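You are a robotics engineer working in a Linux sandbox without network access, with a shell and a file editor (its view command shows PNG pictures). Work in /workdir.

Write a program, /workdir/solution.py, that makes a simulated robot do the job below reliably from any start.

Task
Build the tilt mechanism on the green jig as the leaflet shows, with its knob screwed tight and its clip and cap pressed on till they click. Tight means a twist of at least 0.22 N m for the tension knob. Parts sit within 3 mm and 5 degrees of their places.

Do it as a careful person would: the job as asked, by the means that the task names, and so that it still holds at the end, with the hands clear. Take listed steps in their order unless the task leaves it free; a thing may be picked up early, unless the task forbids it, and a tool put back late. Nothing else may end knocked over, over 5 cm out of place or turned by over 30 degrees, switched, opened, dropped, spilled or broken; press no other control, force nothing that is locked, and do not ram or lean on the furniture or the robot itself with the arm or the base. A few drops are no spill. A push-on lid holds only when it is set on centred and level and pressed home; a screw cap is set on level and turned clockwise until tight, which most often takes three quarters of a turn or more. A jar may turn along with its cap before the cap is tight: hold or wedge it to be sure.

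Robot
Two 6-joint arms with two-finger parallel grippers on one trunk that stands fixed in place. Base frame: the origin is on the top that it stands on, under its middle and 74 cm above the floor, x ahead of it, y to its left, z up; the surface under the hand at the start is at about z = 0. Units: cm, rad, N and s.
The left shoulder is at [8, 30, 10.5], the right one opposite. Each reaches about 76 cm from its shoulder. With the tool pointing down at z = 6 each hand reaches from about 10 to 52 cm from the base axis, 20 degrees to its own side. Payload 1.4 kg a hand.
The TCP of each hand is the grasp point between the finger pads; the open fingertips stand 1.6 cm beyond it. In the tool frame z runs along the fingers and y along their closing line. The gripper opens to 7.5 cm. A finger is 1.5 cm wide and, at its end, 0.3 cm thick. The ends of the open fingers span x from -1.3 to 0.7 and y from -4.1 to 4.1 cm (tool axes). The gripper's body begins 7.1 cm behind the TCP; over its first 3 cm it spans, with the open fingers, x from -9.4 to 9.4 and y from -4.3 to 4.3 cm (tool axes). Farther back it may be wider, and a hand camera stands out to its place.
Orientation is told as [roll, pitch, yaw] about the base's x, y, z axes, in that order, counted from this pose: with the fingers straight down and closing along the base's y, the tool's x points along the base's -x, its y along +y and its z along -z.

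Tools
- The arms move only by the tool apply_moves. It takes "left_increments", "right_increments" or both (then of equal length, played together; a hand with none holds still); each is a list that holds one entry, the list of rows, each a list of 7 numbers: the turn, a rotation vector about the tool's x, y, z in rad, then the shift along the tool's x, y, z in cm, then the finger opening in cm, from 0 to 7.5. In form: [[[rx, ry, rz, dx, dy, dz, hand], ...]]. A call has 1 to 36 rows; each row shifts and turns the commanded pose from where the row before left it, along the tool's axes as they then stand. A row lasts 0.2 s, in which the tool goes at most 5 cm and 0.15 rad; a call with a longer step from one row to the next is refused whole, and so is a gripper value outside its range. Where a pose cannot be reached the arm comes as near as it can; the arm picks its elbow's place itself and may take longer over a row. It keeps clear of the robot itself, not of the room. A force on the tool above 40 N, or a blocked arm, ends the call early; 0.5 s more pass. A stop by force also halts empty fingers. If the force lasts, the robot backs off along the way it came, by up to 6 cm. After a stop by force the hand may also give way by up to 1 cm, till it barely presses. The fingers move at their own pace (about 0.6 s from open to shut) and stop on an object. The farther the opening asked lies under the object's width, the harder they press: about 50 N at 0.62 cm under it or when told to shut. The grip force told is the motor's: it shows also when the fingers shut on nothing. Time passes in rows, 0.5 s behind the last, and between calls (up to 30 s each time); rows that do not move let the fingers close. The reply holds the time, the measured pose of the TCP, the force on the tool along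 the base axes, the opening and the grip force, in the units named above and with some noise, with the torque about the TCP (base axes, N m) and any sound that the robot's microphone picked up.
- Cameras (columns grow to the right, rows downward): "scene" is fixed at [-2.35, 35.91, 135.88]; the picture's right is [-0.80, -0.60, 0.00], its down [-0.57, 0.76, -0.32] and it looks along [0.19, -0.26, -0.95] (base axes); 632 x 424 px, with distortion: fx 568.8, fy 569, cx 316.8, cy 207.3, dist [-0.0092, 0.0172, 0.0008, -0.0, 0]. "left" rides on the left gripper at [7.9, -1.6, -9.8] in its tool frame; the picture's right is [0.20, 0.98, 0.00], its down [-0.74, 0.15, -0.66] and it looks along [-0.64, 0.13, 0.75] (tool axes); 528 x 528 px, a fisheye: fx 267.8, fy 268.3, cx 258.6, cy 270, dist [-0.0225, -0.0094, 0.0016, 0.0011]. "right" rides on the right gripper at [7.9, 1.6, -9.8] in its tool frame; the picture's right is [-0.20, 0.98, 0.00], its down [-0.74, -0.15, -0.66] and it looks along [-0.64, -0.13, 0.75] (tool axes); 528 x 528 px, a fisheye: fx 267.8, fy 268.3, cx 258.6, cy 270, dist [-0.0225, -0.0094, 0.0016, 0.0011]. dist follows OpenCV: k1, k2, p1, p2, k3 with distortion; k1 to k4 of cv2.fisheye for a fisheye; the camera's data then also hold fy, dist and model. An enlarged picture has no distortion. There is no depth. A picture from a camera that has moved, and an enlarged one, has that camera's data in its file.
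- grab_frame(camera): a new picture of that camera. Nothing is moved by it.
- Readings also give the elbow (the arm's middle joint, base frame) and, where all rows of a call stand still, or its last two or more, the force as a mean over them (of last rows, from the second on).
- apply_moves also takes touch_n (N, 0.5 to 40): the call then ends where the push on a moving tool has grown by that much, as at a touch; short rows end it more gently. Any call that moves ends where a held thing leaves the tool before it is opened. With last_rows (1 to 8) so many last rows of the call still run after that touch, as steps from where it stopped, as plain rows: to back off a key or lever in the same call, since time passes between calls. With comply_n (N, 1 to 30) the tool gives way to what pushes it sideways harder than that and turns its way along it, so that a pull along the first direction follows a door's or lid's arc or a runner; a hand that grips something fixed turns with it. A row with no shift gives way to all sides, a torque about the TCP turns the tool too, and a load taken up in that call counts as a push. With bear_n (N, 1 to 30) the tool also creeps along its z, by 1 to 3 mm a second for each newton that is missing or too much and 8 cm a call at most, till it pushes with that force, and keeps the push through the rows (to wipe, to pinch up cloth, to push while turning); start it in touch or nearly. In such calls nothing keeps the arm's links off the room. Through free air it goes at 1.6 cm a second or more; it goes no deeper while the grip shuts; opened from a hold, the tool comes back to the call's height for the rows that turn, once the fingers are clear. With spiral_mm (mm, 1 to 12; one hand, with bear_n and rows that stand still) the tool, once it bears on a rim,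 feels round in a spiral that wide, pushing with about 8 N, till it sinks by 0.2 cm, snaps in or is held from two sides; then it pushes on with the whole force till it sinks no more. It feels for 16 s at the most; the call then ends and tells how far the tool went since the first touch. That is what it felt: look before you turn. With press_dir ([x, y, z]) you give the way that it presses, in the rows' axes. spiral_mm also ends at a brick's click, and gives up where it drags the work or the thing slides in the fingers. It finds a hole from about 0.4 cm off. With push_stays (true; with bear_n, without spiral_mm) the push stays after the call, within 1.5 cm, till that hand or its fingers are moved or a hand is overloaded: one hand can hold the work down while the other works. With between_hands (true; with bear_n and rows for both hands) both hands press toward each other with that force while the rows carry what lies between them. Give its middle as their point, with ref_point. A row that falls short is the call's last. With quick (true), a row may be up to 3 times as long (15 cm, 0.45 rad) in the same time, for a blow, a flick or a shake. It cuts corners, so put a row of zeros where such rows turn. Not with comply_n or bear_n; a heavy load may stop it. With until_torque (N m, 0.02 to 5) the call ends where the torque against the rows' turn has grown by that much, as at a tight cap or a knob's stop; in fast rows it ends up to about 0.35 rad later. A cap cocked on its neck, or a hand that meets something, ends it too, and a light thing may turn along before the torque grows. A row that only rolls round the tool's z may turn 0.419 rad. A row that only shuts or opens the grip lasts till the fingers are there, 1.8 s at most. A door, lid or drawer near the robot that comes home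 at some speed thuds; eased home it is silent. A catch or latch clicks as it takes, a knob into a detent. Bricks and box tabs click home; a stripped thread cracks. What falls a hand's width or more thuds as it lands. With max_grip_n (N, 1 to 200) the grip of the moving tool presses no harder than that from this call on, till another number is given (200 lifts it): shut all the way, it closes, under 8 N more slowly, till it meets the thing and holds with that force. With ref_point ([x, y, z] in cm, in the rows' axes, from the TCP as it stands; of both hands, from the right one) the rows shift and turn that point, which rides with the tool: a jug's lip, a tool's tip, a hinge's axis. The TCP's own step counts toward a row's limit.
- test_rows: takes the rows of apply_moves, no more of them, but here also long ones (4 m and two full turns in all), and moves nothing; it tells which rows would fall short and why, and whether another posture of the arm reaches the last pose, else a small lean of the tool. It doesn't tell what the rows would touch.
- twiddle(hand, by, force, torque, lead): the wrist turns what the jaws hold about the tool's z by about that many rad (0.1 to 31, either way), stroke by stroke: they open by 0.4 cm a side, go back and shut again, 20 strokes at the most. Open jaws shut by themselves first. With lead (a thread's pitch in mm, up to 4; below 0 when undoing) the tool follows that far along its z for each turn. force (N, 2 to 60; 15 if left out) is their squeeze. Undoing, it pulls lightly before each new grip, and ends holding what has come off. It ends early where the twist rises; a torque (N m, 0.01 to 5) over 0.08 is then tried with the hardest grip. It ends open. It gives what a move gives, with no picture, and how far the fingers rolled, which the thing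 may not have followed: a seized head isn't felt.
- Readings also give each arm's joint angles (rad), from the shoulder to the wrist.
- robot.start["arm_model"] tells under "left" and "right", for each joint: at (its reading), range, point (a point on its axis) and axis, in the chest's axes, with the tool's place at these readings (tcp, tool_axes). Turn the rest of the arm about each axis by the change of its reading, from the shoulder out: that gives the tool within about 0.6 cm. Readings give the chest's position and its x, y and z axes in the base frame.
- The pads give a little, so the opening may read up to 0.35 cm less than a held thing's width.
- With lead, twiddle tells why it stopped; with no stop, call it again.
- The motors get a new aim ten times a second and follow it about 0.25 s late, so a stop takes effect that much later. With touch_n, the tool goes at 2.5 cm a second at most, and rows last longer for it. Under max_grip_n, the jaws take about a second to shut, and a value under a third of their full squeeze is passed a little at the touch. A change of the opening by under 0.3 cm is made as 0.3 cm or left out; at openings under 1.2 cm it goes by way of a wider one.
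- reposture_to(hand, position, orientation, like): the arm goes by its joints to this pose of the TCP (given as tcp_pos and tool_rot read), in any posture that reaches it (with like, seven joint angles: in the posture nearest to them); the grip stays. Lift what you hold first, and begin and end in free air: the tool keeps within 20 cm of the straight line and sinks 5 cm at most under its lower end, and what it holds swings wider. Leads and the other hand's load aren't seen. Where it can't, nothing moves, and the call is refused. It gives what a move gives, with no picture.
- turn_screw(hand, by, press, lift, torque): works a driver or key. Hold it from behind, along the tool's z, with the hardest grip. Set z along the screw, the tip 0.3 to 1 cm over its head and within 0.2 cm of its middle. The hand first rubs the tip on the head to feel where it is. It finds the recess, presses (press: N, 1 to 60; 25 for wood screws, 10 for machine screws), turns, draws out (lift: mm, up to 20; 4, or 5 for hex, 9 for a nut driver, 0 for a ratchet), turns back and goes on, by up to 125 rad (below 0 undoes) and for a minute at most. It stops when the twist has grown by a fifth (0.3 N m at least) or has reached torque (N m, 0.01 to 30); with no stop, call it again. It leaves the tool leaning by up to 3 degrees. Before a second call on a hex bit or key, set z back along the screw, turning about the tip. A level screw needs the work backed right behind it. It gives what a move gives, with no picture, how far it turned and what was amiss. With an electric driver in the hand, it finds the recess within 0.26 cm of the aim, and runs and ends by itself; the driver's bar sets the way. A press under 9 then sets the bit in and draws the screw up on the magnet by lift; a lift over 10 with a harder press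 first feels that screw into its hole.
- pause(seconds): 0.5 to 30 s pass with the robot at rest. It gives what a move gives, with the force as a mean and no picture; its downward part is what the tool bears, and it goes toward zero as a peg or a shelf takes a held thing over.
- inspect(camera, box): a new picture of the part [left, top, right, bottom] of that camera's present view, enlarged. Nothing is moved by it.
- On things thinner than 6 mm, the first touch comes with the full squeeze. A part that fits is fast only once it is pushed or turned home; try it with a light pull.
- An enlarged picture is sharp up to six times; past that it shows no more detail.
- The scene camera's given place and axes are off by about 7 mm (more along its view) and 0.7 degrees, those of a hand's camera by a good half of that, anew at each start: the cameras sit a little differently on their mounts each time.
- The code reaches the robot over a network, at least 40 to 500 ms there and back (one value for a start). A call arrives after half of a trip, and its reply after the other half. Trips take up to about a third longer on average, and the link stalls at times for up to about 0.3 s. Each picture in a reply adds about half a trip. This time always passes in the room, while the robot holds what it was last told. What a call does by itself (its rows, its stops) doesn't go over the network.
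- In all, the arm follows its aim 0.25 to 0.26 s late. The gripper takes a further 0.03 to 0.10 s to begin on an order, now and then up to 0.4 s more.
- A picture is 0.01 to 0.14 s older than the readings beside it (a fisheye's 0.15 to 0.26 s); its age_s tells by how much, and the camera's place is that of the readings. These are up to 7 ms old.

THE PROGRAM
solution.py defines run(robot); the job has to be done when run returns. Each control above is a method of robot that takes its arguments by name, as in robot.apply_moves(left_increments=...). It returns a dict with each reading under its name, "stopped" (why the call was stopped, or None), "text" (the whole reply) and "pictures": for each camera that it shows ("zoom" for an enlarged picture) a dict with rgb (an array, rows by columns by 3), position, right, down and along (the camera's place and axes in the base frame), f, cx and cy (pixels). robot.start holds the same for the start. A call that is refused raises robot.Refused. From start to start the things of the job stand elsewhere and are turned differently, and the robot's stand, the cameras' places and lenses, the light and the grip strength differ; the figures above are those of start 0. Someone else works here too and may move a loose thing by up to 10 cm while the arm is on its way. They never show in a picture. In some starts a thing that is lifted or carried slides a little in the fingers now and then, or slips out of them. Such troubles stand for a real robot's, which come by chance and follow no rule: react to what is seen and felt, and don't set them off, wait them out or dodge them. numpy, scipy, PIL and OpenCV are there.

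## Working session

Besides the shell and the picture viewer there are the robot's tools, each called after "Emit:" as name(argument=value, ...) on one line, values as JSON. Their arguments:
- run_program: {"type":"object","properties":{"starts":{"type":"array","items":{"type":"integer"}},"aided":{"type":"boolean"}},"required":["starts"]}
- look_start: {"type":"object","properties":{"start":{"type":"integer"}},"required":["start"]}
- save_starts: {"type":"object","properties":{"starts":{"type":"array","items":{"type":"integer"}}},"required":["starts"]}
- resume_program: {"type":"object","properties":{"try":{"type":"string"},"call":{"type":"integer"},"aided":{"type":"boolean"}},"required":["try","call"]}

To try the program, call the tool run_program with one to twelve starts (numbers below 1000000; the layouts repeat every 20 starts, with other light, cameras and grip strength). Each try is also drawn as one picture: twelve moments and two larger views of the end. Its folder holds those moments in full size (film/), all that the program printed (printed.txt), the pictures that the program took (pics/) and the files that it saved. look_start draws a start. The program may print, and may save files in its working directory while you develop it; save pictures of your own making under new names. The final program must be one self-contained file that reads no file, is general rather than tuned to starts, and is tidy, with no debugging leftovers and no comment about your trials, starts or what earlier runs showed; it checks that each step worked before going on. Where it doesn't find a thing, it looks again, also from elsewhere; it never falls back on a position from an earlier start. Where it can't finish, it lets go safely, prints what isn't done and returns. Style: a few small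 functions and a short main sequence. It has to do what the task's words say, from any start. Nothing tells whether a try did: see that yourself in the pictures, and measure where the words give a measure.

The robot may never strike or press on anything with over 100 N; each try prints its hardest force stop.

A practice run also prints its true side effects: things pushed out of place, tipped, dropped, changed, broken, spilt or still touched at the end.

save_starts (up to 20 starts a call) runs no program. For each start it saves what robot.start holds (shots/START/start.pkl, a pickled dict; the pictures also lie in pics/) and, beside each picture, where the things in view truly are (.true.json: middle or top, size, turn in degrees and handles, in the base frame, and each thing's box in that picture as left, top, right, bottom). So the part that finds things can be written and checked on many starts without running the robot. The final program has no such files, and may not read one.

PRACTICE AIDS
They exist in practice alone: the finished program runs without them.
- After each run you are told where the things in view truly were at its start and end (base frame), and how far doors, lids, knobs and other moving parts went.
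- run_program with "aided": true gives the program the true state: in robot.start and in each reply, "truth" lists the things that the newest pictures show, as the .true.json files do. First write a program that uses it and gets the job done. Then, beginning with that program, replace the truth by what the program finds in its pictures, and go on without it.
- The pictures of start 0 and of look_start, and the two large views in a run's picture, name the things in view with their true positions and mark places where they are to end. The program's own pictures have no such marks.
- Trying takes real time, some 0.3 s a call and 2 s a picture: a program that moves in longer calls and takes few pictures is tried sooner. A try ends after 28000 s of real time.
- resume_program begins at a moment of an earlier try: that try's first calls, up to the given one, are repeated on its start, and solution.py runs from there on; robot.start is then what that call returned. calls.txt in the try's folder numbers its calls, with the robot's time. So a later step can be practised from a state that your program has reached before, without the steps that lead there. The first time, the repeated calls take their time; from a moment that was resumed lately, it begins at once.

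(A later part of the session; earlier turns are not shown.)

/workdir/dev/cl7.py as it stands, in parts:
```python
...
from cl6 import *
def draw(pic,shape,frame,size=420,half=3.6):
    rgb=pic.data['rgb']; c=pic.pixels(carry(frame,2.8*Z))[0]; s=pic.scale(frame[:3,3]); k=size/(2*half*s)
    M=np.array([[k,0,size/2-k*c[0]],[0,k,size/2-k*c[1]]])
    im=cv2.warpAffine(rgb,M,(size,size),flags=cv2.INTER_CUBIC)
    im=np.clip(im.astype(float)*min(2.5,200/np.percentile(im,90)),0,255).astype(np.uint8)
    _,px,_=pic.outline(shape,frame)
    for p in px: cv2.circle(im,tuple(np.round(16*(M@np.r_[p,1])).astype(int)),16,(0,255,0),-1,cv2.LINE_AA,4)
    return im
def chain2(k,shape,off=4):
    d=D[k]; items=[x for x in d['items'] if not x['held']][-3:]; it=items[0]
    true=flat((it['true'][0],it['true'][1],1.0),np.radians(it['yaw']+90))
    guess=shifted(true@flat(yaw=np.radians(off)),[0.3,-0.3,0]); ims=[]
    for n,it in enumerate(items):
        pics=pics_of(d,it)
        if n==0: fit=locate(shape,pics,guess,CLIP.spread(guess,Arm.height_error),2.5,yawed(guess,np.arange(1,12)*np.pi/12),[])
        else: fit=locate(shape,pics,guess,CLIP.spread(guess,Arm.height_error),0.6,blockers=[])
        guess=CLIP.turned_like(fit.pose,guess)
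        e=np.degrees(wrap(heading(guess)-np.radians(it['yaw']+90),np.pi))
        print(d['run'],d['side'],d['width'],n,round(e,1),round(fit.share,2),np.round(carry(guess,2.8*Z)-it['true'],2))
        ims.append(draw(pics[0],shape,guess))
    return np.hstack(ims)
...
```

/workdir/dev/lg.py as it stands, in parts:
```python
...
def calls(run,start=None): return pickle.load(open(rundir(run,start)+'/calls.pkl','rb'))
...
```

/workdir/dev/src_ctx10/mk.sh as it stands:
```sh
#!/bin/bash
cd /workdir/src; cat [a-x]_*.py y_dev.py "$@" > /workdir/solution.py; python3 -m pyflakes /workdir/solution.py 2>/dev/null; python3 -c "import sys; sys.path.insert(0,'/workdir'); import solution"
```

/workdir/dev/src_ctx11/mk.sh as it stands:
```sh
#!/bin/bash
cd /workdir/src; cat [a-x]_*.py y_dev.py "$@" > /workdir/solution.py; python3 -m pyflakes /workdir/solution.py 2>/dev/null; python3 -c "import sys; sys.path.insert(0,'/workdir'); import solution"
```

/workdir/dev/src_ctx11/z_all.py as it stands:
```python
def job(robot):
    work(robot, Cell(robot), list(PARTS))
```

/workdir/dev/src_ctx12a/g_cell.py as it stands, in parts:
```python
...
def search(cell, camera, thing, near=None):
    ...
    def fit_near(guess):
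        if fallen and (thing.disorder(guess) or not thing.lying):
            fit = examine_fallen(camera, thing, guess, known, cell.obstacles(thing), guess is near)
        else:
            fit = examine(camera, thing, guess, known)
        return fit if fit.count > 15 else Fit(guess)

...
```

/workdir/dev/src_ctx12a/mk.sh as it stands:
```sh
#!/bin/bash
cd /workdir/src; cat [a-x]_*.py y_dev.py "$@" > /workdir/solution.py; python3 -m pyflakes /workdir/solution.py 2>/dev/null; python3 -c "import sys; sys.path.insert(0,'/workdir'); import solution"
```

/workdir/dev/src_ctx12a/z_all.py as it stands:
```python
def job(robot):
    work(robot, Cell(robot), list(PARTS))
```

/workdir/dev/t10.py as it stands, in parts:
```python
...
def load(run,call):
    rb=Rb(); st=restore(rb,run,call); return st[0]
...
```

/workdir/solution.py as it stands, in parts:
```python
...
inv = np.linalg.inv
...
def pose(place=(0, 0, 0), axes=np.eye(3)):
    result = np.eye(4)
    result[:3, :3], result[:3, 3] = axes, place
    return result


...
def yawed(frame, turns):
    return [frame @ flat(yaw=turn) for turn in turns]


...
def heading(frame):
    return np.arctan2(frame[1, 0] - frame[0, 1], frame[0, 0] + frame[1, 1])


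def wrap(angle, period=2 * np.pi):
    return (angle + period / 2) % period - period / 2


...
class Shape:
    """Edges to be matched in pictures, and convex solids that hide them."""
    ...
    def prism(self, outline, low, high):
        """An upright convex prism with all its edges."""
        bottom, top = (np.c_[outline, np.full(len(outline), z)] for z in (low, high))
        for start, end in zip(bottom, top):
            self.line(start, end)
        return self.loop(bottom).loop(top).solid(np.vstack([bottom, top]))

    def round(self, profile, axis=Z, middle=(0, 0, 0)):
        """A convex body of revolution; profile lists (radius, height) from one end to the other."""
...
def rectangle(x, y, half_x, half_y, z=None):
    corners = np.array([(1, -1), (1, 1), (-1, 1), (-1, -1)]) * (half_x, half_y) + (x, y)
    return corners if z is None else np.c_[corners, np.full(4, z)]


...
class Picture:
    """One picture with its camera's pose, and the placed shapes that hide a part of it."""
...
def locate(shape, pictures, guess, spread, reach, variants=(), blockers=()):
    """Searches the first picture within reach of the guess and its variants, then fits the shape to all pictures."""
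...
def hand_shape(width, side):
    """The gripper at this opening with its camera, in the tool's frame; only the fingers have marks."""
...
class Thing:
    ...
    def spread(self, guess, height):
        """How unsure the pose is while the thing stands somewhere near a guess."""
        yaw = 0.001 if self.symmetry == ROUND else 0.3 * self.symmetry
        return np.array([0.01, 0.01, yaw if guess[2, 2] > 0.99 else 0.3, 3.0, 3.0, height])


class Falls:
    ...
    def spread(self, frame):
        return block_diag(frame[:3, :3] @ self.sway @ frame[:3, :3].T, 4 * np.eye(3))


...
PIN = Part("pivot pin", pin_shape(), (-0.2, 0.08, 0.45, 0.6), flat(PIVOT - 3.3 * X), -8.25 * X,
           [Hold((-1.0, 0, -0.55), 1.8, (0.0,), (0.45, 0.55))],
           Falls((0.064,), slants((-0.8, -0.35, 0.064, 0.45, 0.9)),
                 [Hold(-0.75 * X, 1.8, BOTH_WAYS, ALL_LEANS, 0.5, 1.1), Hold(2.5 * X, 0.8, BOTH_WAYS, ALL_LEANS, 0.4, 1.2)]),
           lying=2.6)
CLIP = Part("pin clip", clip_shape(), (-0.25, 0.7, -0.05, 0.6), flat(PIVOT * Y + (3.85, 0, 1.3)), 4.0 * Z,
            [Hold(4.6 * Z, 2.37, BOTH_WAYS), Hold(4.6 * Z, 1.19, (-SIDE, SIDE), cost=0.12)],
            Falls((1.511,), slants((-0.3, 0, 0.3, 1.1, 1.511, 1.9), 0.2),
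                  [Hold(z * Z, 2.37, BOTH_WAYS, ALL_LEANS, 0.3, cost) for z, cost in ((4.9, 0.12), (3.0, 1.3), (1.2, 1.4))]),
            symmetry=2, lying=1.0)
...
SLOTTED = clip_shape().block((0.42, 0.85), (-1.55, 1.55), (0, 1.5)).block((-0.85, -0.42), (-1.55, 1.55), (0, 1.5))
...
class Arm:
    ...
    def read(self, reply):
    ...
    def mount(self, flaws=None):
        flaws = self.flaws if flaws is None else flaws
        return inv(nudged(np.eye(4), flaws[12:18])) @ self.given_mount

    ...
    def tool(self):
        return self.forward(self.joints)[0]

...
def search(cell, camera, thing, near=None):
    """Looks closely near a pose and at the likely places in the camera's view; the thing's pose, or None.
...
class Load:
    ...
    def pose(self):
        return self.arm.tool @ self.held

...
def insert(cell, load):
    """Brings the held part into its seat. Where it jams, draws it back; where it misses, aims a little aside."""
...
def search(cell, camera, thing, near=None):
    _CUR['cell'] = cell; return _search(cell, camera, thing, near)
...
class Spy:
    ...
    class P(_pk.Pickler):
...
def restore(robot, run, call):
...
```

```bash
cd /workdir/dev; cat > cs.py <<'EOF'
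"""replay the survey offline: clip fits of the scene camera"""
import sys,glob,pickle,re,os; sys.path.insert(0,'/workdir')
import solution; from solution import *
solution.show=lambda *a: None
OLD=Shape().prism(rectangle(0,0,0.594,1.186),4.456,5.58).prism(rectangle(0,0,0.329,1.2),3.054,4.456)
for way in (-1,1): OLD.prism(rectangle(0,way*0.755,0.329,0.445),0.0,3.054)
class Rb: pass
from multiprocessing import Pool
def one(d):
    notes=open(d+'/notes.txt').read()
    g=re.search(r'(\d+) guess pin clip \S+ \[(.*)\]\n *(\d+) examine pin clip scene',notes); p=re.search(r'examine pivot pin scene (\S+) \S+ \[.*\] (\S+)',notes)
    c=re.search(r'(\d+) CHECKPOINT',notes)
    if not g or not c or not p: return None
    del solution._LOG[:]
    cell,=restore(Rb(),os.path.basename(d),int(c[1])); start,L=pickle.load(open(d+'/calls.pkl','rb'))
    z=L[int(g[3])-1][2]['pictures']['zoom']; pic=Picture(dict(z,rgb=cv2.imdecode(z['rgb'],1)),cell.scene.pose)
    guess=pose([float(v) for v in g[2].split()]); out=[]
    for shape in (OLD,SLOTTED):
        f=locate(shape,[pic],guess,CLIP.spread(guess,0.15),2.5,yawed(guess,np.arange(1,12)*np.pi/12),[])
        out+=[f.share,f.count,np.degrees(wrap(heading(f.pose)-np.radians(float(p[2])),np.pi)),*(inv(cell.places[PIN])@f.pose)[:2,3]]
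    return os.path.basename(d),out
if __name__=='__main__':
    with Pool(2) as P:
        R=[r for r in P.map(one,sorted(glob.glob('/workdir/runs/03[0145]_start*'))) if r]
    for n,o in R: print(n[-3:],np.round(o,2))
EOF
python3 cs.py
```

```text
160 [  0.35  59.28 -42.08   3.39  -4.85   0.56  80.84   0.13   4.01  -5.26]
161 [ 0.55 92.66  6.56  4.24 -4.72  0.46 52.46  4.44  4.36 -4.72]
162 [ 0.57 36.    0.13  3.83 -4.79  0.6  21.67  0.25  3.8  -4.81]
172 [ 0.52 22.99 -3.18  3.56 -4.56  1.   28.    0.27  3.5  -4.57]
173 [ 0.49 60.86  0.57  3.53 -4.81  0.72 64.63  0.9   3.5  -4.84]
174 [ 0.6  78.28  2.34  3.53 -4.83  0.76 73.27  2.02  3.55 -4.82]
175 [  0.55  69.15   1.09   3.55  -4.81   0.7  102.84   0.58   3.57  -4.82]
177 [ 0.53 67.76  2.88  3.56 -4.86  0.74 71.03  0.89  3.55 -4.83]
163 [ 0.55 82.07  0.14  4.   -4.86  0.63 66.96  2.35  3.87 -4.87]
164 [ 0.43 55.8   0.52  3.95 -5.12  0.53 51.32  0.27  3.93 -5.09]
165 [ 0.45 62.   -4.61  4.18 -4.99  0.66 64.04 -1.94  3.56 -4.82]
166 [ 0.54 67.52  3.18  3.54 -4.83  0.81 29.33  1.99  3.51 -4.8 ]
167 [ 0.53 65.33  0.27  3.45 -5.16  0.7  62.21 -1.79  3.13 -4.84]
168 [ 0.58 38.59 -0.24  3.72 -5.02  0.66 23.79 -0.44  3.44 -4.81]
169 [  0.38  63.64 -36.82   3.43  -4.82   0.4   38.35 -68.54   3.56  -4.89]
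170 [ 0.3  39.9   3.16  4.15 -4.93  0.32 31.47  5.48  4.13 -4.94]
171 [  0.57  31.67   0.51   3.56  -4.79   0.42  14.99 -19.2    3.83  -4.85]
176 [ 0.4  53.93  0.33  4.68 -5.28  0.45 42.48  0.79  4.27 -5.12]
178 [  0.53  55.49 -89.93   4.09  -6.71   0.36  33.5  -61.07   3.71  -5.42]
179 [  0.6   79.47  -1.02   3.55  -4.86   0.75 107.15  -0.27   3.56  -4.85]
191 [  0.48  22.45 -25.49   3.82  -4.98   0.65  18.24  -0.93   3.44  -4.75]
192 [ 0.78 90.   -3.46  3.57 -4.4   0.76 90.   -3.34  3.59 -4.37]
194 [ 0.49 62.44  0.03  3.87 -5.03  0.49 17.53 -0.1   3.84 -5.02]
195 [  0.65  83.95   2.03   3.54  -4.82   0.78 115.61   1.45   3.56  -4.82]
196 [ 0.41 54.73  0.27  4.47 -5.48  0.57 82.64  0.09  4.11 -5.22]
197 [  0.6   78.29   1.74   3.54  -4.82   0.74 107.78   0.97   3.55  -4.82]
198 [  0.62 103.49  -0.01   4.25  -4.84   0.55  61.77   1.3    4.27  -4.83]
199 [  0.66  82.9    1.91   3.4   -4.74   0.76 118.41   0.12   3.46  -4.79]
200 [ 0.55 60.6   0.4   3.84 -5.01  0.65 23.56  0.09  3.78 -5.02]
205 [  0.58  76.13   2.74   3.54  -4.83   0.74 106.61   1.21   3.55  -4.82]
220 [ 0.44 57.83  0.92  4.01 -5.25  0.53 77.53  0.46  4.   -5.26]
221 [ 0.39 41.27 84.33  4.6  -6.56  0.43 42.34  0.33  3.88 -4.76]
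222 [ 0.53 44.19  2.53  3.91 -4.78  0.61 26.84  0.16  3.86 -4.81]
223 [ 0.59 95.15  2.28  4.01 -4.82  0.71 78.61  0.39  3.9  -4.83]
224 [ 0.31 38.28 12.84  4.05 -5.86  0.36 32.63 17.19  3.8  -5.47]
225 [ 0.51 66.7   1.94  3.5  -4.81  0.72 70.07  2.34  3.57 -4.83]
226 [ 0.51 63.39  0.6   3.54 -4.83  0.69 25.    1.52  3.52 -4.81]
227 [ 0.45 55.67  1.07  3.55 -4.81  0.67 60.15  1.68  3.51 -4.83]
228 [ 0.58 73.63  2.99  3.57 -4.86  0.77 27.57  0.19  3.52 -4.83]
229 [  0.47  64.91 -45.     3.44  -4.81   0.49  46.9    1.33   4.18  -5.15]
```

```bash
cd /workdir; sed -i 's/return fit if fit.count > 15 else/return fit if fit.count > 12 else/' src/g_cell.py; awk '/CHECKPOINT pin clip$/,/CHECKPOINT pin clip held/' runs/035_start224/notes.txt | grep -v '>>' | cut -c1-170 | head -20
```

```text
 372 CHECKPOINT pin clip
 377 plan pin clip 1.07 right 2.37 2.00 -0.01 0.45 [3.85 -0.47 1.30] [0.00 0.00 0.00] goal tilt 0.00 True
 381 examine pin clip right 0.35 52.25 [-0.64 -26.60 1.02] -8.78 
 382 guess pin clip 0.43 [1.64 -25.87 1.00]
 383 examine pin clip right 0.29 38.82 [-0.01 -25.86 0.94] 129.63 
 383 hover [-0.08 -0.01 -8.16 0.25 -0.22 0.02]
 386 sight pin clip 0.34 50.50 [-0.19 -0.02 -2.72 -0.49 0.18 -0.38] 0.64
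 391 sight pin clip 0.23 32.51 [0.09 0.01 -0.56 0.46 0.41 0.18] 0.82
 391 TROUBLE the pin clip is no longer under the hand
 394 plan pin clip 1.07 right 2.37 2.00 -0.15 0.45 [3.85 -0.47 1.30] [0.00 0.00 0.00] goal tilt 0.00 True
 398 examine pin clip right 0.63 95.52 [-1.22 -26.18 0.86] -12.66 
 398 hover [-0.12 0.02 -3.88 -0.58 0.42 -0.16]
 401 sight pin clip 0.65 97.09 [-0.12 0.03 -1.52 0.05 0.17 -0.07] 0.78
 405 sight pin clip 0.64 91.14 [-0.04 -0.01 -2.84 0.10 -0.02 0.00] 0.79
 408 grip 2.34 57.90 [2.60 0.00 1.80] [2.28 -0.02 5.69]
 411    refit 0.78 95.15 [0.31 0.28 -1.09 0.07 -0.09 -0.04] slid 0.72 88.28 [0.43 -0.55 -0.91 0.01 -0.10 -0.02] 
 411 CHECKPOINT pin clip held
```

```bash
cd /workdir; src/mk.sh z_all.py 2>/dev/null || (cd src; ./mk.sh z_all.py); cd dev; cat > c224.py <<'EOF'
import sys,pickle; sys.path.insert(0,'/workdir'); sys.path.insert(0,'/workdir/dev')
import solution; from solution import *
from cl7 import draw
class Rb: pass
cell,=restore(Rb(),'035_start224',372); start,L=pickle.load(open('/workdir/runs/035_start224/calls.pkl','rb'))
arm=cell.arms[1]; guess=cell.places[CLIP]; ims=[]
for i in range(372,392):
    n,k,r=L[i]
    if 'right_tcp_pos' in r: arm.read(r)
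    if n=='inspect' and i+1!=383:
        z=r['pictures']['zoom']; pic=Picture(dict(z,rgb=cv2.imdecode(z['rgb'],1)),arm.tool@arm.mount(),[(hand_shape(round(arm.width,1),-1),arm.tool)])
        if i+1==381: f=locate(SLOTTED,[pic],guess,CLIP.spread(guess,.4),2.5,yawed(guess,np.arange(1,12)*np.pi/12),[])
        else: f=locate(SLOTTED,[pic],guess,CLIP.spread(guess,.4),0.6)
        guess=f.pose; print(i+1,f.share,f.count,f.pose[:3,3],np.degrees(heading(f.pose))); ims.append(draw(pic,SLOTTED,f.pose))
cv2.imwrite('/workdir/pics/a.png',np.hstack(ims)[...,::-1])
EOF
python3 c224.py
```

```text
Traceback (most recent call last):
  File "/workdir/dev/c224.py", line 3, in <module>
    from cl7 import draw
  File "/workdir/dev/cl7.py", line 2, in <module>
    from cl6 import *
  File "/workdir/dev/cl6.py", line 5, in <module>
    MODELS={'old':CLIP.shape,'v3':v3(),'v3n':v3(cross=False),'v3p':v3(pitch=0.1)}
                                  ~~^^
  File "/workdir/dev/cl3.py", line 51, in v3
    clip.face(np.c_[np.full(len(rim),way*t),rim],way*X,pitch)
    ~~~~~~~~~^^^^^^^^^^^^^^^^^^^^^^^^^^^^^^^^^^^^^^^^^^^^^^^^
TypeError: Shape.face() takes 3 positional arguments but 4 were given
```

View /workdir/pics/a.png

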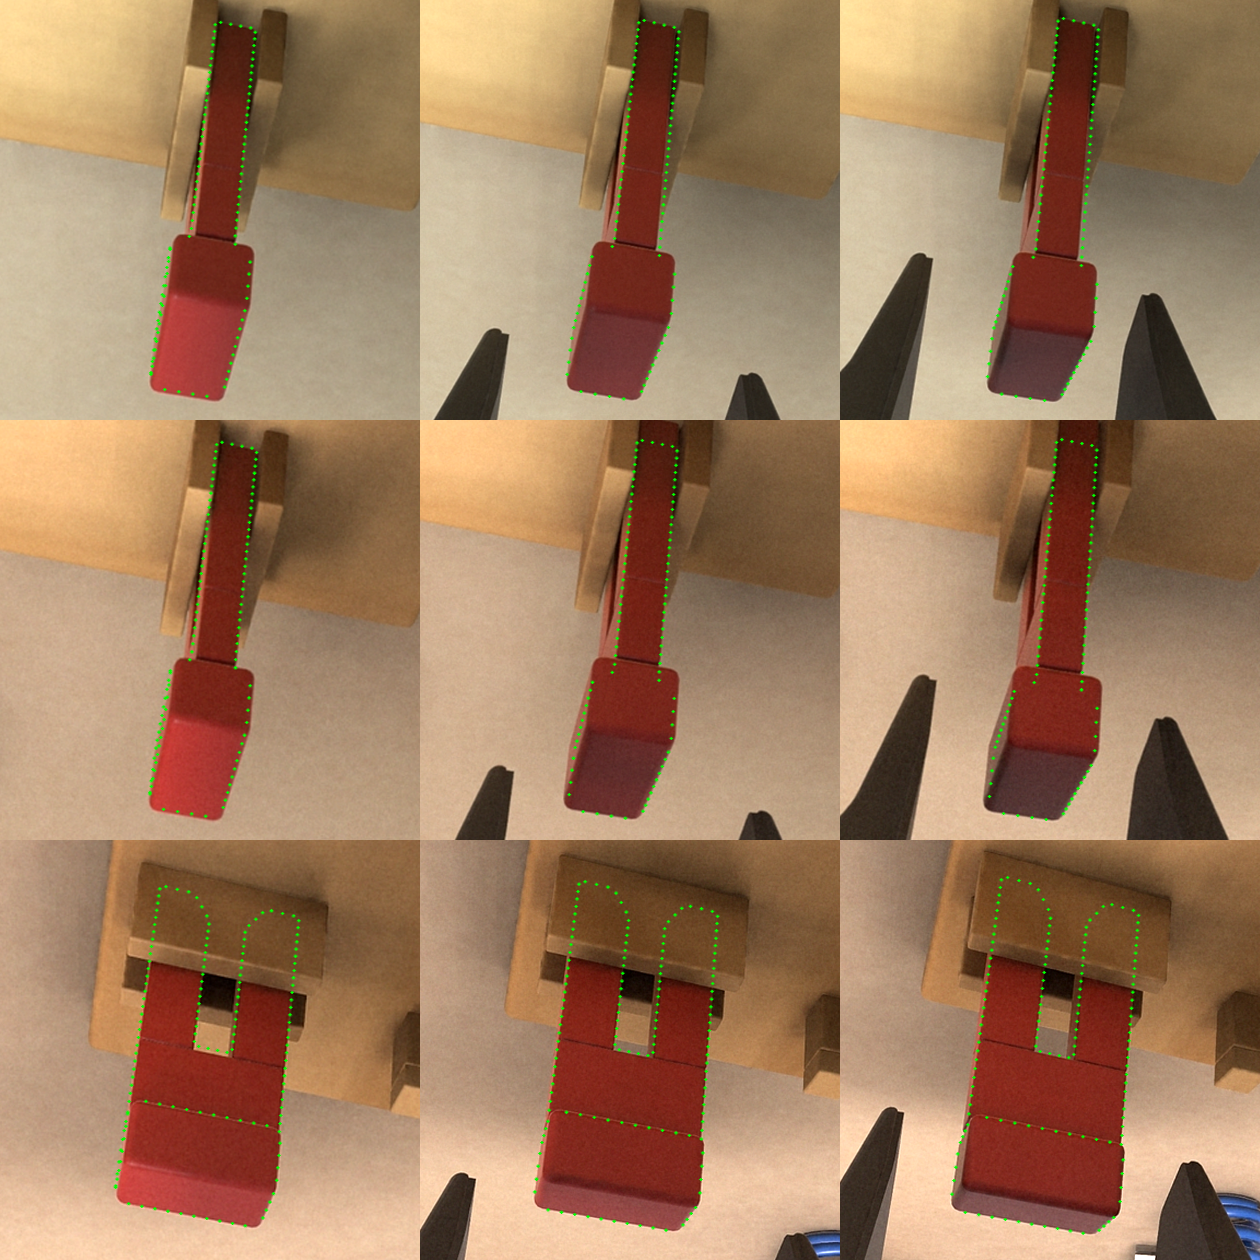

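```bash
cd /workdir/dev; python3 - <<'EOF'
s=open('cl7.py').read()
open('drw.py','w').write("import sys; sys.path.insert(0,'/workdir')\nfrom solution import *\n"+s[s.index('def draw'):s.index('def chain2')])
EOF
sed -i 's/from cl7 import draw/from drw import draw/' c224.py; python3 c224.py
```

```text
381 0.7715757105364265 77.92914676417908 [ -1.24 -25.62   0.84] -13.18367710638753
386 0.8680024595403756 80.72422873725493 [ -1.2 -25.5   0.8] -11.675227082361186
391 0.350686477282063 35.41933420548836 [ -1.54 -24.77   0.94] -14.375380791302057
```

Emit:
run_program(starts=[240,241,243,244,249,250,251,252,256,258])

```text
start 240: the program ran to its end; ended at 1164 s after 902 calls; force stops 0; side effects: none; picture: runs/037_start240/film.png
truly, at the start (base frame, cm): rubber stop middle [30.2, 16.3, 0.7], turned -146.0 degrees; height lever middle [27.5, 36.7, 0.7], turned -161.0 degrees; rocker housing middle [49.9, 32.4, 2.6], turned 78.0 degrees; pivot pin middle [34.2, -20.2, 2.6], turned -101.0 degrees; spring cup middle [21.8, -9.9, 0.6], turned -140.0 degrees; tension spring middle [9.6, -15.9, 2.0], turned -120.0 degrees; thrust disc middle [27.1, -36.6, 0.5], turned -142.0 degrees; pin clip middle [33.4, -24.9, 3.8], turned -101.0 degrees; tension knob middle [47.5, -23.8, 1.5], turned 35.0 degrees; knob cap middle [22.3, -1.3, 0.9], turned 166.0 degrees; pin rest middle [33.9, -22.6, 1.4], turned -101.0 degrees; mounting plate middle [41.4, -2.0, 6.6], turned -90.0 degrees; stock box middle [69.9, 45.0, 4.5], turned -87.0 degrees; stock box middle [68.9, -48.0, 5.0], turned -92.0 degrees; tilt mechanism leaflet middle [65.0, -2.6, 13.3], turned -92.0 degrees
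truly, at the end (base frame, cm): height lever middle [35.9, 1.9, 2.0], turned -90.0 degrees; rocker housing middle [41.4, -1.9, 5.4], turned -90.0 degrees; pivot pin middle [41.6, -2.6, 3.9], turned -90.0 degrees; spring cup middle [41.4, -8.3, 6.0], turned -132.0 degrees; tension spring middle [41.4, -8.3, 7.7], turned -20.0 degrees; thrust disc middle [41.5, -8.2, 10.1], turned -70.0 degrees; pin clip middle [45.3, -2.6, 4.1], turned -90.0 degrees; tension knob middle [41.4, -8.3, 12.1], turned 63.0 degrees; knob cap middle [41.4, -8.3, 13.7], turned 151.0 degrees; pin rest middle [33.9, -22.6, 1.4], turned -101.0 degrees
Trying again: the spring cup has slipped out of the fingers.
Trying again: the tension spring has slipped out of the fingers.

start 241: the program ran to its end; ended at 1030 s after 852 calls; force stops 0; side effects: none; picture: runs/037_start241/film.png
truly, at the start (base frame, cm): rubber stop middle [22.2, 30.6, 0.7], turned 83.0 degrees; height lever middle [46.3, 47.8, 0.7], turned -12.0 degrees; rocker housing middle [39.7, 30.4, 2.6], turned -6.0 degrees; pivot pin middle [33.0, -13.9, 2.6], turned -113.0 degrees; spring cup middle [20.6, 4.0, 0.6], turned -25.0 degrees; tension spring middle [50.9, -10.3, 2.0], turned -3.0 degrees; thrust disc middle [43.4, -8.0, 0.5], turned -2.0 degrees; pin clip middle [31.2, -18.4, 3.8], turned -113.0 degrees; tension knob middle [55.6, -17.5, 1.5], turned 64.0 degrees; knob cap middle [27.1, 15.0, 0.9], turned 81.0 degrees; pin rest middle [32.2, -16.2, 1.4], turned -113.0 degrees; mounting plate middle [41.4, 8.0, 6.6], turned -90.0 degrees; stock box middle [68.9, -38.0, 5.0], turned -92.0 degrees; tilt mechanism leaflet middle [66.7, 10.1, 13.3], turned -91.0 degrees; stock box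 middle [69.9, 55.0, 4.5], turned -87.0 degrees
truly, at the end (base frame, cm): height lever middle [36.0, 11.9, 2.0], turned -90.0 degrees; rocker housing middle [41.4, 8.0, 5.4], turned -90.0 degrees; pivot pin middle [41.6, 7.4, 3.9], turned -90.0 degrees; spring cup middle [41.5, 1.7, 6.0], turned -11.0 degrees; tension spring middle [41.4, 1.6, 7.7], turned -3.0 degrees; thrust disc middle [41.5, 1.7, 10.1], turned 13.0 degrees; pin clip middle [45.3, 7.4, 4.1], turned -91.0 degrees; tension knob middle [41.5, 1.7, 12.1], turned 64.0 degrees; knob cap middle [41.5, 1.7, 13.7], turned 81.0 degrees
Trying again: the knob cap is no longer under the hand.

start 243: the program ran to its end; ended at 1356 s after 913 calls; force stops 0; side effects: none; picture: runs/037_start243/film.png
truly, at the start (base frame, cm): rubber stop middle [28.4, 2.9, 0.7], turned -34.0 degrees; height lever middle [30.0, 39.6, 0.7], turned 51.0 degrees; rocker housing middle [49.0, 31.4, 2.6], turned 63.0 degrees; pivot pin middle [36.7, -9.7, 2.6], turned -111.0 degrees; spring cup middle [17.9, -9.7, 0.6], turned -97.0 degrees; tension spring middle [52.4, -10.0, 2.0], turned 134.0 degrees; thrust disc middle [30.1, -22.6, 0.5], turned -167.0 degrees; pin clip middle [35.2, -14.3, 3.8], turned -111.0 degrees; tension knob middle [20.6, 6.1, 1.5], turned 1.0 degrees; knob cap middle [30.7, 24.0, 0.9], turned 63.0 degrees; pin rest middle [36.0, -12.0, 1.4], turned -111.0 degrees; mounting plate middle [41.4, 8.0, 6.6], turned -90.0 degrees; stock box middle [68.9, -38.0, 5.0], turned -92.0 degrees; tilt mechanism leaflet middle [66.8, 8.0, 13.3], turned -90.0 degrees; stock box middle [69.9, 55.0, 4.5], turned -87.0 degrees
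truly, at the end (base frame, cm): height lever middle [35.8, 12.0, 2.0], turned -90.0 degrees; rocker housing middle [41.4, 8.0, 5.4], turned -90.0 degrees; pivot pin middle [41.5, 7.4, 3.9], turned -90.0 degrees; spring cup middle [41.4, 1.7, 6.0], turned -67.0 degrees; tension spring middle [41.4, 1.6, 7.7], turned 148.0 degrees; thrust disc middle [41.4, 1.8, 10.1], turned -123.0 degrees; pin clip middle [45.2, 7.4, 4.1], turned -90.0 degrees; tension knob middle [41.4, 1.7, 12.1], turned -30.0 degrees; knob cap middle [41.4, 1.7, 13.7], turned 18.0 degrees
Trying again: the height lever is no longer under the hand.

start 244: the program ran to its end; ended at 986 s after 813 calls; force stops 0; side effects: none; picture: runs/037_start244/film.png
truly, at the start (base frame, cm): rubber stop middle [51.5, 12.7, 0.7], turned 0.0 degrees; height lever middle [30.2, 36.5, 0.7], turned -77.0 degrees; rocker housing middle [32.1, 19.7, 2.6], turned 32.0 degrees; pivot pin middle [41.3, -22.5, 2.6], turned -103.0 degrees; spring cup middle [26.7, -32.5, 0.6], turned 111.0 degrees; tension spring middle [42.5, -44.1, 2.0], turned -52.0 degrees; thrust disc middle [52.7, -26.6, 0.5], turned -162.0 degrees; pin clip middle [40.3, -27.3, 3.8], turned -103.0 degrees; tension knob middle [25.0, -6.0, 1.5], turned -87.0 degrees; knob cap middle [47.2, 17.5, 0.9], turned -38.0 degrees; pin rest middle [40.8, -24.9, 1.4], turned -103.0 degrees; mounting plate middle [41.4, -2.0, 6.6], turned -90.0 degrees; stock box middle [69.9, 45.0, 4.5], turned -87.0 degrees; stock box middle [68.9, -48.0, 5.0], turned -92.0 degrees; tilt mechanism leaflet middle [66.8, -2.0, 13.3], turned -90.0 degrees
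truly, at the end (base frame, cm): height lever middle [35.9, 2.0, 2.0], turned -90.0 degrees; rocker housing middle [41.5, -2.0, 5.4], turned -90.0 degrees; pivot pin middle [41.6, -2.6, 3.9], turned -91.0 degrees; spring cup middle [41.5, -8.3, 6.0], turned -170.0 degrees; tension spring middle [41.5, -8.4, 7.7], turned -7.0 degrees; thrust disc middle [41.5, -8.3, 10.1], turned -148.0 degrees; pin clip middle [45.3, -2.6, 4.1], turned -89.0 degrees; tension knob middle [41.4, -8.3, 12.1], turned -118.0 degrees; knob cap middle [41.4, -8.3, 13.7], turned -84.0 degrees; pin rest middle [40.8, -25.0, 1.4], turned -103.0 degrees

start 249: the program ran to its end; ended at 1136 s after 985 calls; force stops 0; side effects: none; picture: runs/037_start249/film.png
truly, at the start (base frame, cm): rubber stop middle [36.2, -2.4, 0.7], turned -17.0 degrees; height lever middle [40.5, 52.8, 0.7], turned 143.0 degrees; rocker housing middle [40.1, 31.4, 2.6], turned -5.0 degrees; pivot pin middle [27.1, -2.1, 2.6], turned -118.0 degrees; tension spring middle [27.4, -23.9, 2.0], turned 164.0 degrees; thrust disc middle [41.9, -14.5, 0.5], turned 124.0 degrees; pin clip middle [25.0, -6.4, 3.8], turned -118.0 degrees; tension knob middle [50.9, -19.7, 1.5], turned 88.0 degrees; knob cap middle [18.4, 35.2, 0.9], turned 106.0 degrees; mounting plate middle [41.4, 13.0, 6.6], turned -90.0 degrees; tilt mechanism leaflet middle [65.0, 18.3, 13.3], turned -92.0 degrees; stock box middle [68.9, -33.0, 5.0], turned -92.0 degrees; pin rest middle [26.1, -4.3, 1.4], turned -118.0 degrees; stock box middle [69.9, 60.0, 4.5], turned -87.0 degrees
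truly, at the end (base frame, cm): height lever middle [36.0, 17.0, 2.0], turned -91.0 degrees; rocker housing middle [41.4, 13.0, 5.4], turned -90.0 degrees; pivot pin middle [41.5, 12.4, 3.9], turned -90.0 degrees; spring cup middle [41.4, 6.8, 6.0], turned 90.0 degrees; tension spring middle [41.4, 6.8, 7.7], turned -166.0 degrees; thrust disc middle [41.3, 6.8, 10.1], turned 170.0 degrees; pin clip middle [45.2, 12.4, 4.1], turned -91.0 degrees; tension knob middle [41.3, 6.8, 12.1], turned 105.0 degrees; knob cap middle [41.3, 6.8, 13.7], turned -58.0 degrees

start 250: the program ran to its end; ended at 2180 s after 1849 calls; force stops 0; side effects: none; picture: runs/037_start250/film.png
truly, at the start (base frame, cm): rubber stop middle [22.7, 30.0, 0.7], turned -92.0 degrees; height lever middle [49.1, 53.2, 0.7], turned 77.0 degrees; rocker housing middle [50.3, 40.9, 2.6], turned 8.0 degrees; pivot pin middle [44.5, -15.7, 2.6], turned -112.0 degrees; spring cup middle [34.3, -33.9, 0.6], turned -102.0 degrees; tension spring middle [21.7, -13.2, 2.0], turned 133.0 degrees; thrust disc middle [22.8, 8.6, 0.5], turned -171.0 degrees; pin clip middle [42.8, -20.3, 3.8], turned -112.0 degrees; tension knob middle [59.3, -19.4, 1.5], turned 76.0 degrees; knob cap middle [24.8, 15.6, 0.9], turned -63.0 degrees; pin rest middle [43.7, -18.1, 1.4], turned -112.0 degrees; mounting plate middle [41.4, 8.0, 6.6], turned -90.0 degrees; stock box middle [68.9, -38.0, 5.0], turned -92.0 degrees; tilt mechanism leaflet middle [65.7, 11.1, 13.3], turned -91.0 degrees; stock box middle [69.9, 55.0, 4.5], turned -87.0 degrees
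truly, at the end (base frame, cm): height lever middle [35.8, 11.9, 2.0], turned -90.0 degrees; rocker housing middle [41.4, 8.1, 5.4], turned -90.0 degrees; pivot pin middle [41.5, 7.5, 3.9], turned -90.0 degrees; spring cup middle [41.3, 1.8, 6.0], turned -42.0 degrees; tension spring middle [41.3, 1.9, 7.7], turned 163.0 degrees; thrust disc middle [41.3, 1.8, 10.1], turned -156.0 degrees; pin clip middle [45.2, 7.5, 4.1], turned -89.0 degrees; tension knob middle [41.3, 1.8, 12.1], turned 104.0 degrees; knob cap middle [41.3, 1.8, 13.7], turned -107.0 degrees
Trying again: the height lever lies where no hand gets at it.

start 251: the program ran to its end; ended at 1298 s after 922 calls; force stops 0; side effects: none; picture: runs/037_start251/film.png
truly, at the start (base frame, cm): rubber stop middle [24.0, 16.2, 0.7], turned 6.0 degrees; height lever middle [33.6, 43.0, 0.7], turned -83.0 degrees; rocker housing middle [42.9, 33.2, 2.6], turned 3.0 degrees; pivot pin middle [26.7, -10.5, 2.6], turned -67.0 degrees; spring cup middle [44.4, -10.5, 0.6], turned -93.0 degrees; tension spring middle [53.3, -8.3, 2.0], turned -44.0 degrees; thrust disc middle [51.8, -24.4, 0.5], turned 41.0 degrees; pin clip middle [28.7, -14.9, 3.8], turned -67.0 degrees; tension knob middle [12.6, -14.8, 1.5], turned 31.0 degrees; knob cap middle [19.4, 30.6, 0.9], turned -54.0 degrees; pin rest middle [27.8, -12.7, 1.4], turned -67.0 degrees; mounting plate middle [41.4, 8.0, 6.6], turned -90.0 degrees; stock box middle [68.9, -38.0, 5.0], turned -92.0 degrees; tilt mechanism leaflet middle [66.8, 8.0, 13.3], turned -90.0 degrees; stock box middle [69.9, 55.0, 4.5], turned -87.0 degrees
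truly, at the end (base frame, cm): height lever middle [36.0, 11.9, 2.0], turned -90.0 degrees; rocker housing middle [41.4, 8.1, 5.4], turned -90.0 degrees; pivot pin middle [41.5, 7.5, 3.9], turned -90.0 degrees; spring cup middle [41.5, 1.8, 6.0], turned -93.0 degrees; tension spring middle [41.5, 1.8, 7.7], turned -15.0 degrees; thrust disc middle [41.4, 1.8, 10.1], turned 87.0 degrees; pin clip middle [45.3, 7.4, 4.1], turned -89.0 degrees; tension knob middle [41.4, 1.7, 12.1], turned 103.0 degrees; knob cap middle [41.4, 1.7, 13.7], turned 171.0 degrees
Trying again: the pin clip doesn't click.

start 252: the program ran to its end; ended at 1099 s after 888 calls; force stops 2, the hardest at 41 N; side effects: none; picture: runs/037_start252/film.png
truly, at the start (base frame, cm): rubber stop middle [22.1, 6.1, 0.7], turned 156.0 degrees; height lever middle [38.7, 49.6, 0.7], turned -156.0 degrees; rocker housing middle [34.4, 31.2, 2.6], turned -173.0 degrees; pivot pin middle [23.0, -3.0, 2.6], turned -73.0 degrees; spring cup middle [20.9, -18.0, 0.6], turned 8.0 degrees; tension spring middle [51.6, -5.7, 2.0], turned 88.0 degrees; thrust disc middle [44.9, -9.2, 0.5], turned -110.0 degrees; pin clip middle [24.6, -7.6, 3.8], turned -73.0 degrees; tension knob middle [45.5, -25.1, 1.5], turned 129.0 degrees; knob cap middle [18.3, 13.9, 0.9], turned 130.0 degrees; mounting plate middle [41.4, 13.0, 6.6], turned -90.0 degrees; stock box middle [68.9, -33.0, 5.0], turned -92.0 degrees; tilt mechanism leaflet middle [66.8, 14.4, 13.3], turned -91.0 degrees; pin rest middle [23.9, -5.3, 1.4], turned -73.0 degrees; stock box middle [69.9, 60.0, 4.5], turned -87.0 degrees
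truly, at the end (base frame, cm): height lever middle [36.1, 17.0, 2.0], turned -90.0 degrees; rocker housing middle [41.4, 13.0, 5.4], turned -90.0 degrees; pivot pin middle [41.6, 12.4, 3.9], turned -90.0 degrees; spring cup middle [41.5, 6.8, 6.0], turned 37.0 degrees; tension spring middle [41.4, 6.9, 7.7], turned 101.0 degrees; thrust disc middle [41.4, 6.8, 10.1], turned -109.0 degrees; pin clip middle [45.3, 12.4, 4.1], turned -90.0 degrees; tension knob middle [41.5, 6.7, 12.1], turned 153.0 degrees; knob cap middle [41.5, 6.7, 13.7], turned 100.0 degrees

start 256: the program ran to its end; ended at 1323 s after 1151 calls; force stops 0; side effects: none; picture: runs/037_start256/film.png
truly, at the start (base frame, cm): rubber stop middle [34.7, -8.0, 0.7], turned 47.0 degrees; height lever middle [47.8, 52.5, 0.7], turned 146.0 degrees; rocker housing middle [20.5, 47.2, 2.6], turned -158.0 degrees; pivot pin middle [44.2, -5.1, 2.6], turned -106.0 degrees; spring cup middle [29.8, -24.4, 0.6], turned -141.0 degrees; tension spring middle [19.6, -4.1, 2.0], turned -80.0 degrees; thrust disc middle [26.8, -10.7, 0.5], turned 19.0 degrees; pin clip middle [43.0, -9.8, 3.8], turned -106.0 degrees; tension knob middle [49.2, -23.3, 1.5], turned -81.0 degrees; knob cap middle [23.2, 25.9, 0.9], turned 32.0 degrees; mounting plate middle [41.4, 13.0, 6.6], turned -90.0 degrees; tilt mechanism leaflet middle [64.1, 20.6, 13.3], turned -85.0 degrees; pin rest middle [43.7, -7.5, 1.4], turned -106.0 degrees; stock box middle [68.9, -33.0, 5.0], turned -92.0 degrees; stock box middle [69.9, 60.0, 4.5], turned -87.0 degrees
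truly, at the end (base frame, cm): height lever middle [36.0, 16.9, 2.0], turned -90.0 degrees; rocker housing middle [41.5, 13.0, 5.4], turned -90.0 degrees; pivot pin middle [41.6, 12.4, 3.9], turned -90.0 degrees; spring cup middle [41.5, 6.8, 6.0], turned -110.0 degrees; tension spring middle [41.5, 6.8, 7.7], turned -20.0 degrees; thrust disc middle [41.4, 6.8, 10.1], turned 34.0 degrees; pin clip middle [45.3, 12.4, 4.1], turned -91.0 degrees; tension knob middle [41.4, 6.7, 12.1], turned -73.0 degrees; knob cap middle [41.4, 6.7, 13.7], turned -27.0 degrees
Trying again: the rocker housing has slipped out of the fingers.
Trying again: the hand doesn't get down to the pin clip.
Trying again: the spring cup has slipped out of the fingers.

start 258: the program ran to its end; ended at 1543 s after 946 calls; force stops 0; side effects: none; picture: runs/037_start258/film.png
truly, at the start (base frame, cm): rubber stop middle [22.6, 0.0, 0.7], turned -137.0 degrees; height lever middle [48.6, 32.3, 0.7], turned 87.0 degrees; rocker housing middle [40.3, 42.0, 2.6], turned 158.0 degrees; pivot pin middle [42.9, -20.4, 2.6], turned -113.0 degrees; spring cup middle [24.1, -15.9, 0.6], turned -103.0 degrees; tension spring middle [66.0, -23.6, 2.0], turned -166.0 degrees; thrust disc middle [47.0, -33.8, 0.5], turned 15.0 degrees; pin clip middle [41.1, -24.9, 3.8], turned -113.0 degrees; tension knob middle [15.9, -40.0, 1.5], turned 10.0 degrees; knob cap middle [43.3, 15.5, 0.9], turned 27.0 degrees; pin rest middle [42.1, -22.7, 1.4], turned -113.0 degrees; mounting plate middle [41.4, -2.0, 6.6], turned -90.0 degrees; stock box middle [69.9, 45.0, 4.5], turned -87.0 degrees; stock box middle [68.9, -48.0, 5.0], turned -92.0 degrees; tilt mechanism leaflet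 middle [64.2, 2.0, 13.3], turned -95.0 degrees
truly, at the end (base frame, cm): height lever middle [35.9, 2.0, 2.0], turned -90.0 degrees; rocker housing middle [41.5, -2.0, 5.4], turned -90.0 degrees; pivot pin middle [41.6, -2.6, 3.9], turned -90.0 degrees; spring cup middle [41.5, -8.2, 6.0], turned -74.0 degrees; tension spring middle [41.4, -8.2, 7.7], turned -137.0 degrees; thrust disc middle [41.5, -8.2, 10.1], turned 44.0 degrees; pin clip middle [45.3, -2.5, 4.1], turned -90.0 degrees; tension knob middle [41.4, -8.2, 12.1], turned -34.0 degrees; knob cap middle [41.4, -8.2, 13.7], turned -17.0 degrees
```

```bash
cd /workdir/runs; F='TROUBLE\|plan \|>>\| fallen\|hover\| grip \|PRACT\|FED\|CONFIRM\|THUMB\|NO PLAN\|HUNCH\|SITS\|PECK'; echo 251; awk '/CHECKPOINT pin clip$/,/CHECKPOINT spring cup$/' 037_start251/notes.txt | grep "$F" | cut -c1-190; echo 256;  awk '/CHECKPOINT pin clip$/,/CHECKPOINT spring cup$/' 037_start256/notes.txt | grep "$F\|sight\|examine" | cut -c1-190; echo 252; grep -B3 -A3 '>>.*[fF]orce' 037_start252/notes.txt | cut -c1-250
```

```text
251
 376 plan pin clip 2.49 left 1.19 2.00 -1.18 0.45 [3.85 -0.47 1.30] [0.00 0.00 0.00] goal tilt 0.00 True
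 381 hover [0.10 0.07 0.61 0.47 -0.23 -0.15]
 395 grip 1.10 58.60 [2.10 -5.20 1.20] [2.16 -0.00 5.75]
 399 PECK pin clip [0.00 0.00 0.00]
 422 PECK pin clip [0.00 0.00 0.00]
 457 FED pin clip 0.13 False [2.47 -0.99 1.45 -0.05 1.17 0.12] 
 475 THUMB pin clip False [-1.37 -0.67 -0.22 0.17 -0.40 -1.28] 
 490 THUMB pin clip False [-1.36 -0.42 -0.20 0.20 -0.31 -1.21] 
 492 TROUBLE the pin clip doesn't click
 497 plan pin clip 1.44 left 2.37 2.00 0.00 0.35 [3.85 -0.47 1.30] [0.00 0.00 0.00] goal tilt 0.00 True
 501 hover [-0.03 -0.01 2.53 -0.22 2.34 -0.39]
 511 grip 2.30 59.10 [-0.70 1.20 -0.10] [1.76 -0.01 5.96]
 515 PECK pin clip [0.00 0.00 0.00]
 540    >> apply_moves heard: snap
 544 FED pin clip 0.07 True [-0.62 -0.47 0.11 0.04 -0.06 0.07] 
256
 563 plan pin clip 1.09 left 2.37 2.00 -0.16 0.45 [3.85 -0.47 1.30] [0.00 0.00 0.00] goal tilt 0.00 True
 568 examine pin clip left 0.29 29.06 [2.28 -20.43 1.00] -8.27 
 570 examine pin clip left 0.25 36.99 [2.10 -23.01 0.91] 99.93 
 570 hover [-0.08 0.02 0.96 -0.62 -0.21 -0.00]
 573 sight pin clip 0.32 31.83 [-0.08 0.01 4.43 -0.66 0.14 -0.09] 0.91
 581 sight pin clip 0.27 27.48 [0.02 -0.00 1.38 -0.27 -0.12 -0.05] 0.86
 584 TROUBLE the hand doesn't get down to the pin clip
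 587 plan pin clip 1.10 left 2.37 2.00 -0.14 0.45 [3.85 -0.47 1.30] [0.00 0.00 0.00] goal tilt 0.00 True
 591 examine pin clip left 0.83 84.01 [1.90 -22.94 1.11] -15.19 
 591 hover [-0.24 0.04 -6.93 -0.38 -2.51 0.12]
 593 plan pin clip 1.58 left 2.37 2.00 -0.26 0.55 [3.85 -0.47 1.30] [0.00 0.00 0.00] goal tilt 0.00 True
 597 examine pin clip left 0.80 81.00 [1.88 -23.08 1.22] -14.67 
 597 hover [-0.14 0.03 0.52 -0.02 -0.15 0.10]
 600 sight pin clip 0.87 84.82 [-0.03 0.00 -0.69 0.02 0.13 -0.07] 1.15
 610 sight pin clip 0.88 89.35 [0.06 -0.02 0.17 -0.03 -0.00 0.07] 1.21
 612 grip 2.30 55.70 [-0.10 -0.60 -0.10] [2.48 0.01 5.42]
 616 PECK pin clip [0.00 0.00 0.00]
 640    >> apply_moves heard: snap
 644 FED pin clip 0.04 True [0.23 -0.45 -0.89 0.03 0.01 0.04] 
252
 737 turned True [-1.56 0.70 0.13] [-0.30 1.36 -2.71 0.02 -0.22 -0.64] 4.48
 742 turned True [-0.60 0.12 0.15] [-2.07 2.06 -1.45 -0.15 -0.61 -1.43] 4.54
 747 turned True [-0.21 -0.07 0.12] [-1.41 0.34 -1.16 0.09 -0.49 -0.53] 4.70
 748    >> apply_moves stopped in row 1 (right hand): the force on the tool passed its limit at 40 N (the readings are from after the stop); the commanded pose is now the measured one
 752 turned True [0.02 -0.17 -0.11] [-1.25 0.26 -0.76 0.24 -0.47 -0.54] 4.67
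 757 turned True [-0.46 0.14 0.11] [-2.31 1.25 -0.65 -0.01 -0.68 -1.13] 4.70
 762    >> apply_moves stopped in row 13 (right hand): the force on the tool passed its limit at 41 N (the readings are from after the stop); the commanded pose is now the measured one
 762 turned False [1.53 -0.92 0.02] [0.00 0.00 0.00 0.00 0.00 0.00] 4.83
 764    twist [-0.93 0.22 0.09] [-0.48 0.13 -0.42 0.41 -0.13 -0.12] 4.83
 769 turned True [-0.78 0.04 0.12] [-1.37 1.02 -0.26 0.17 -0.20 -0.79] 4.56
```

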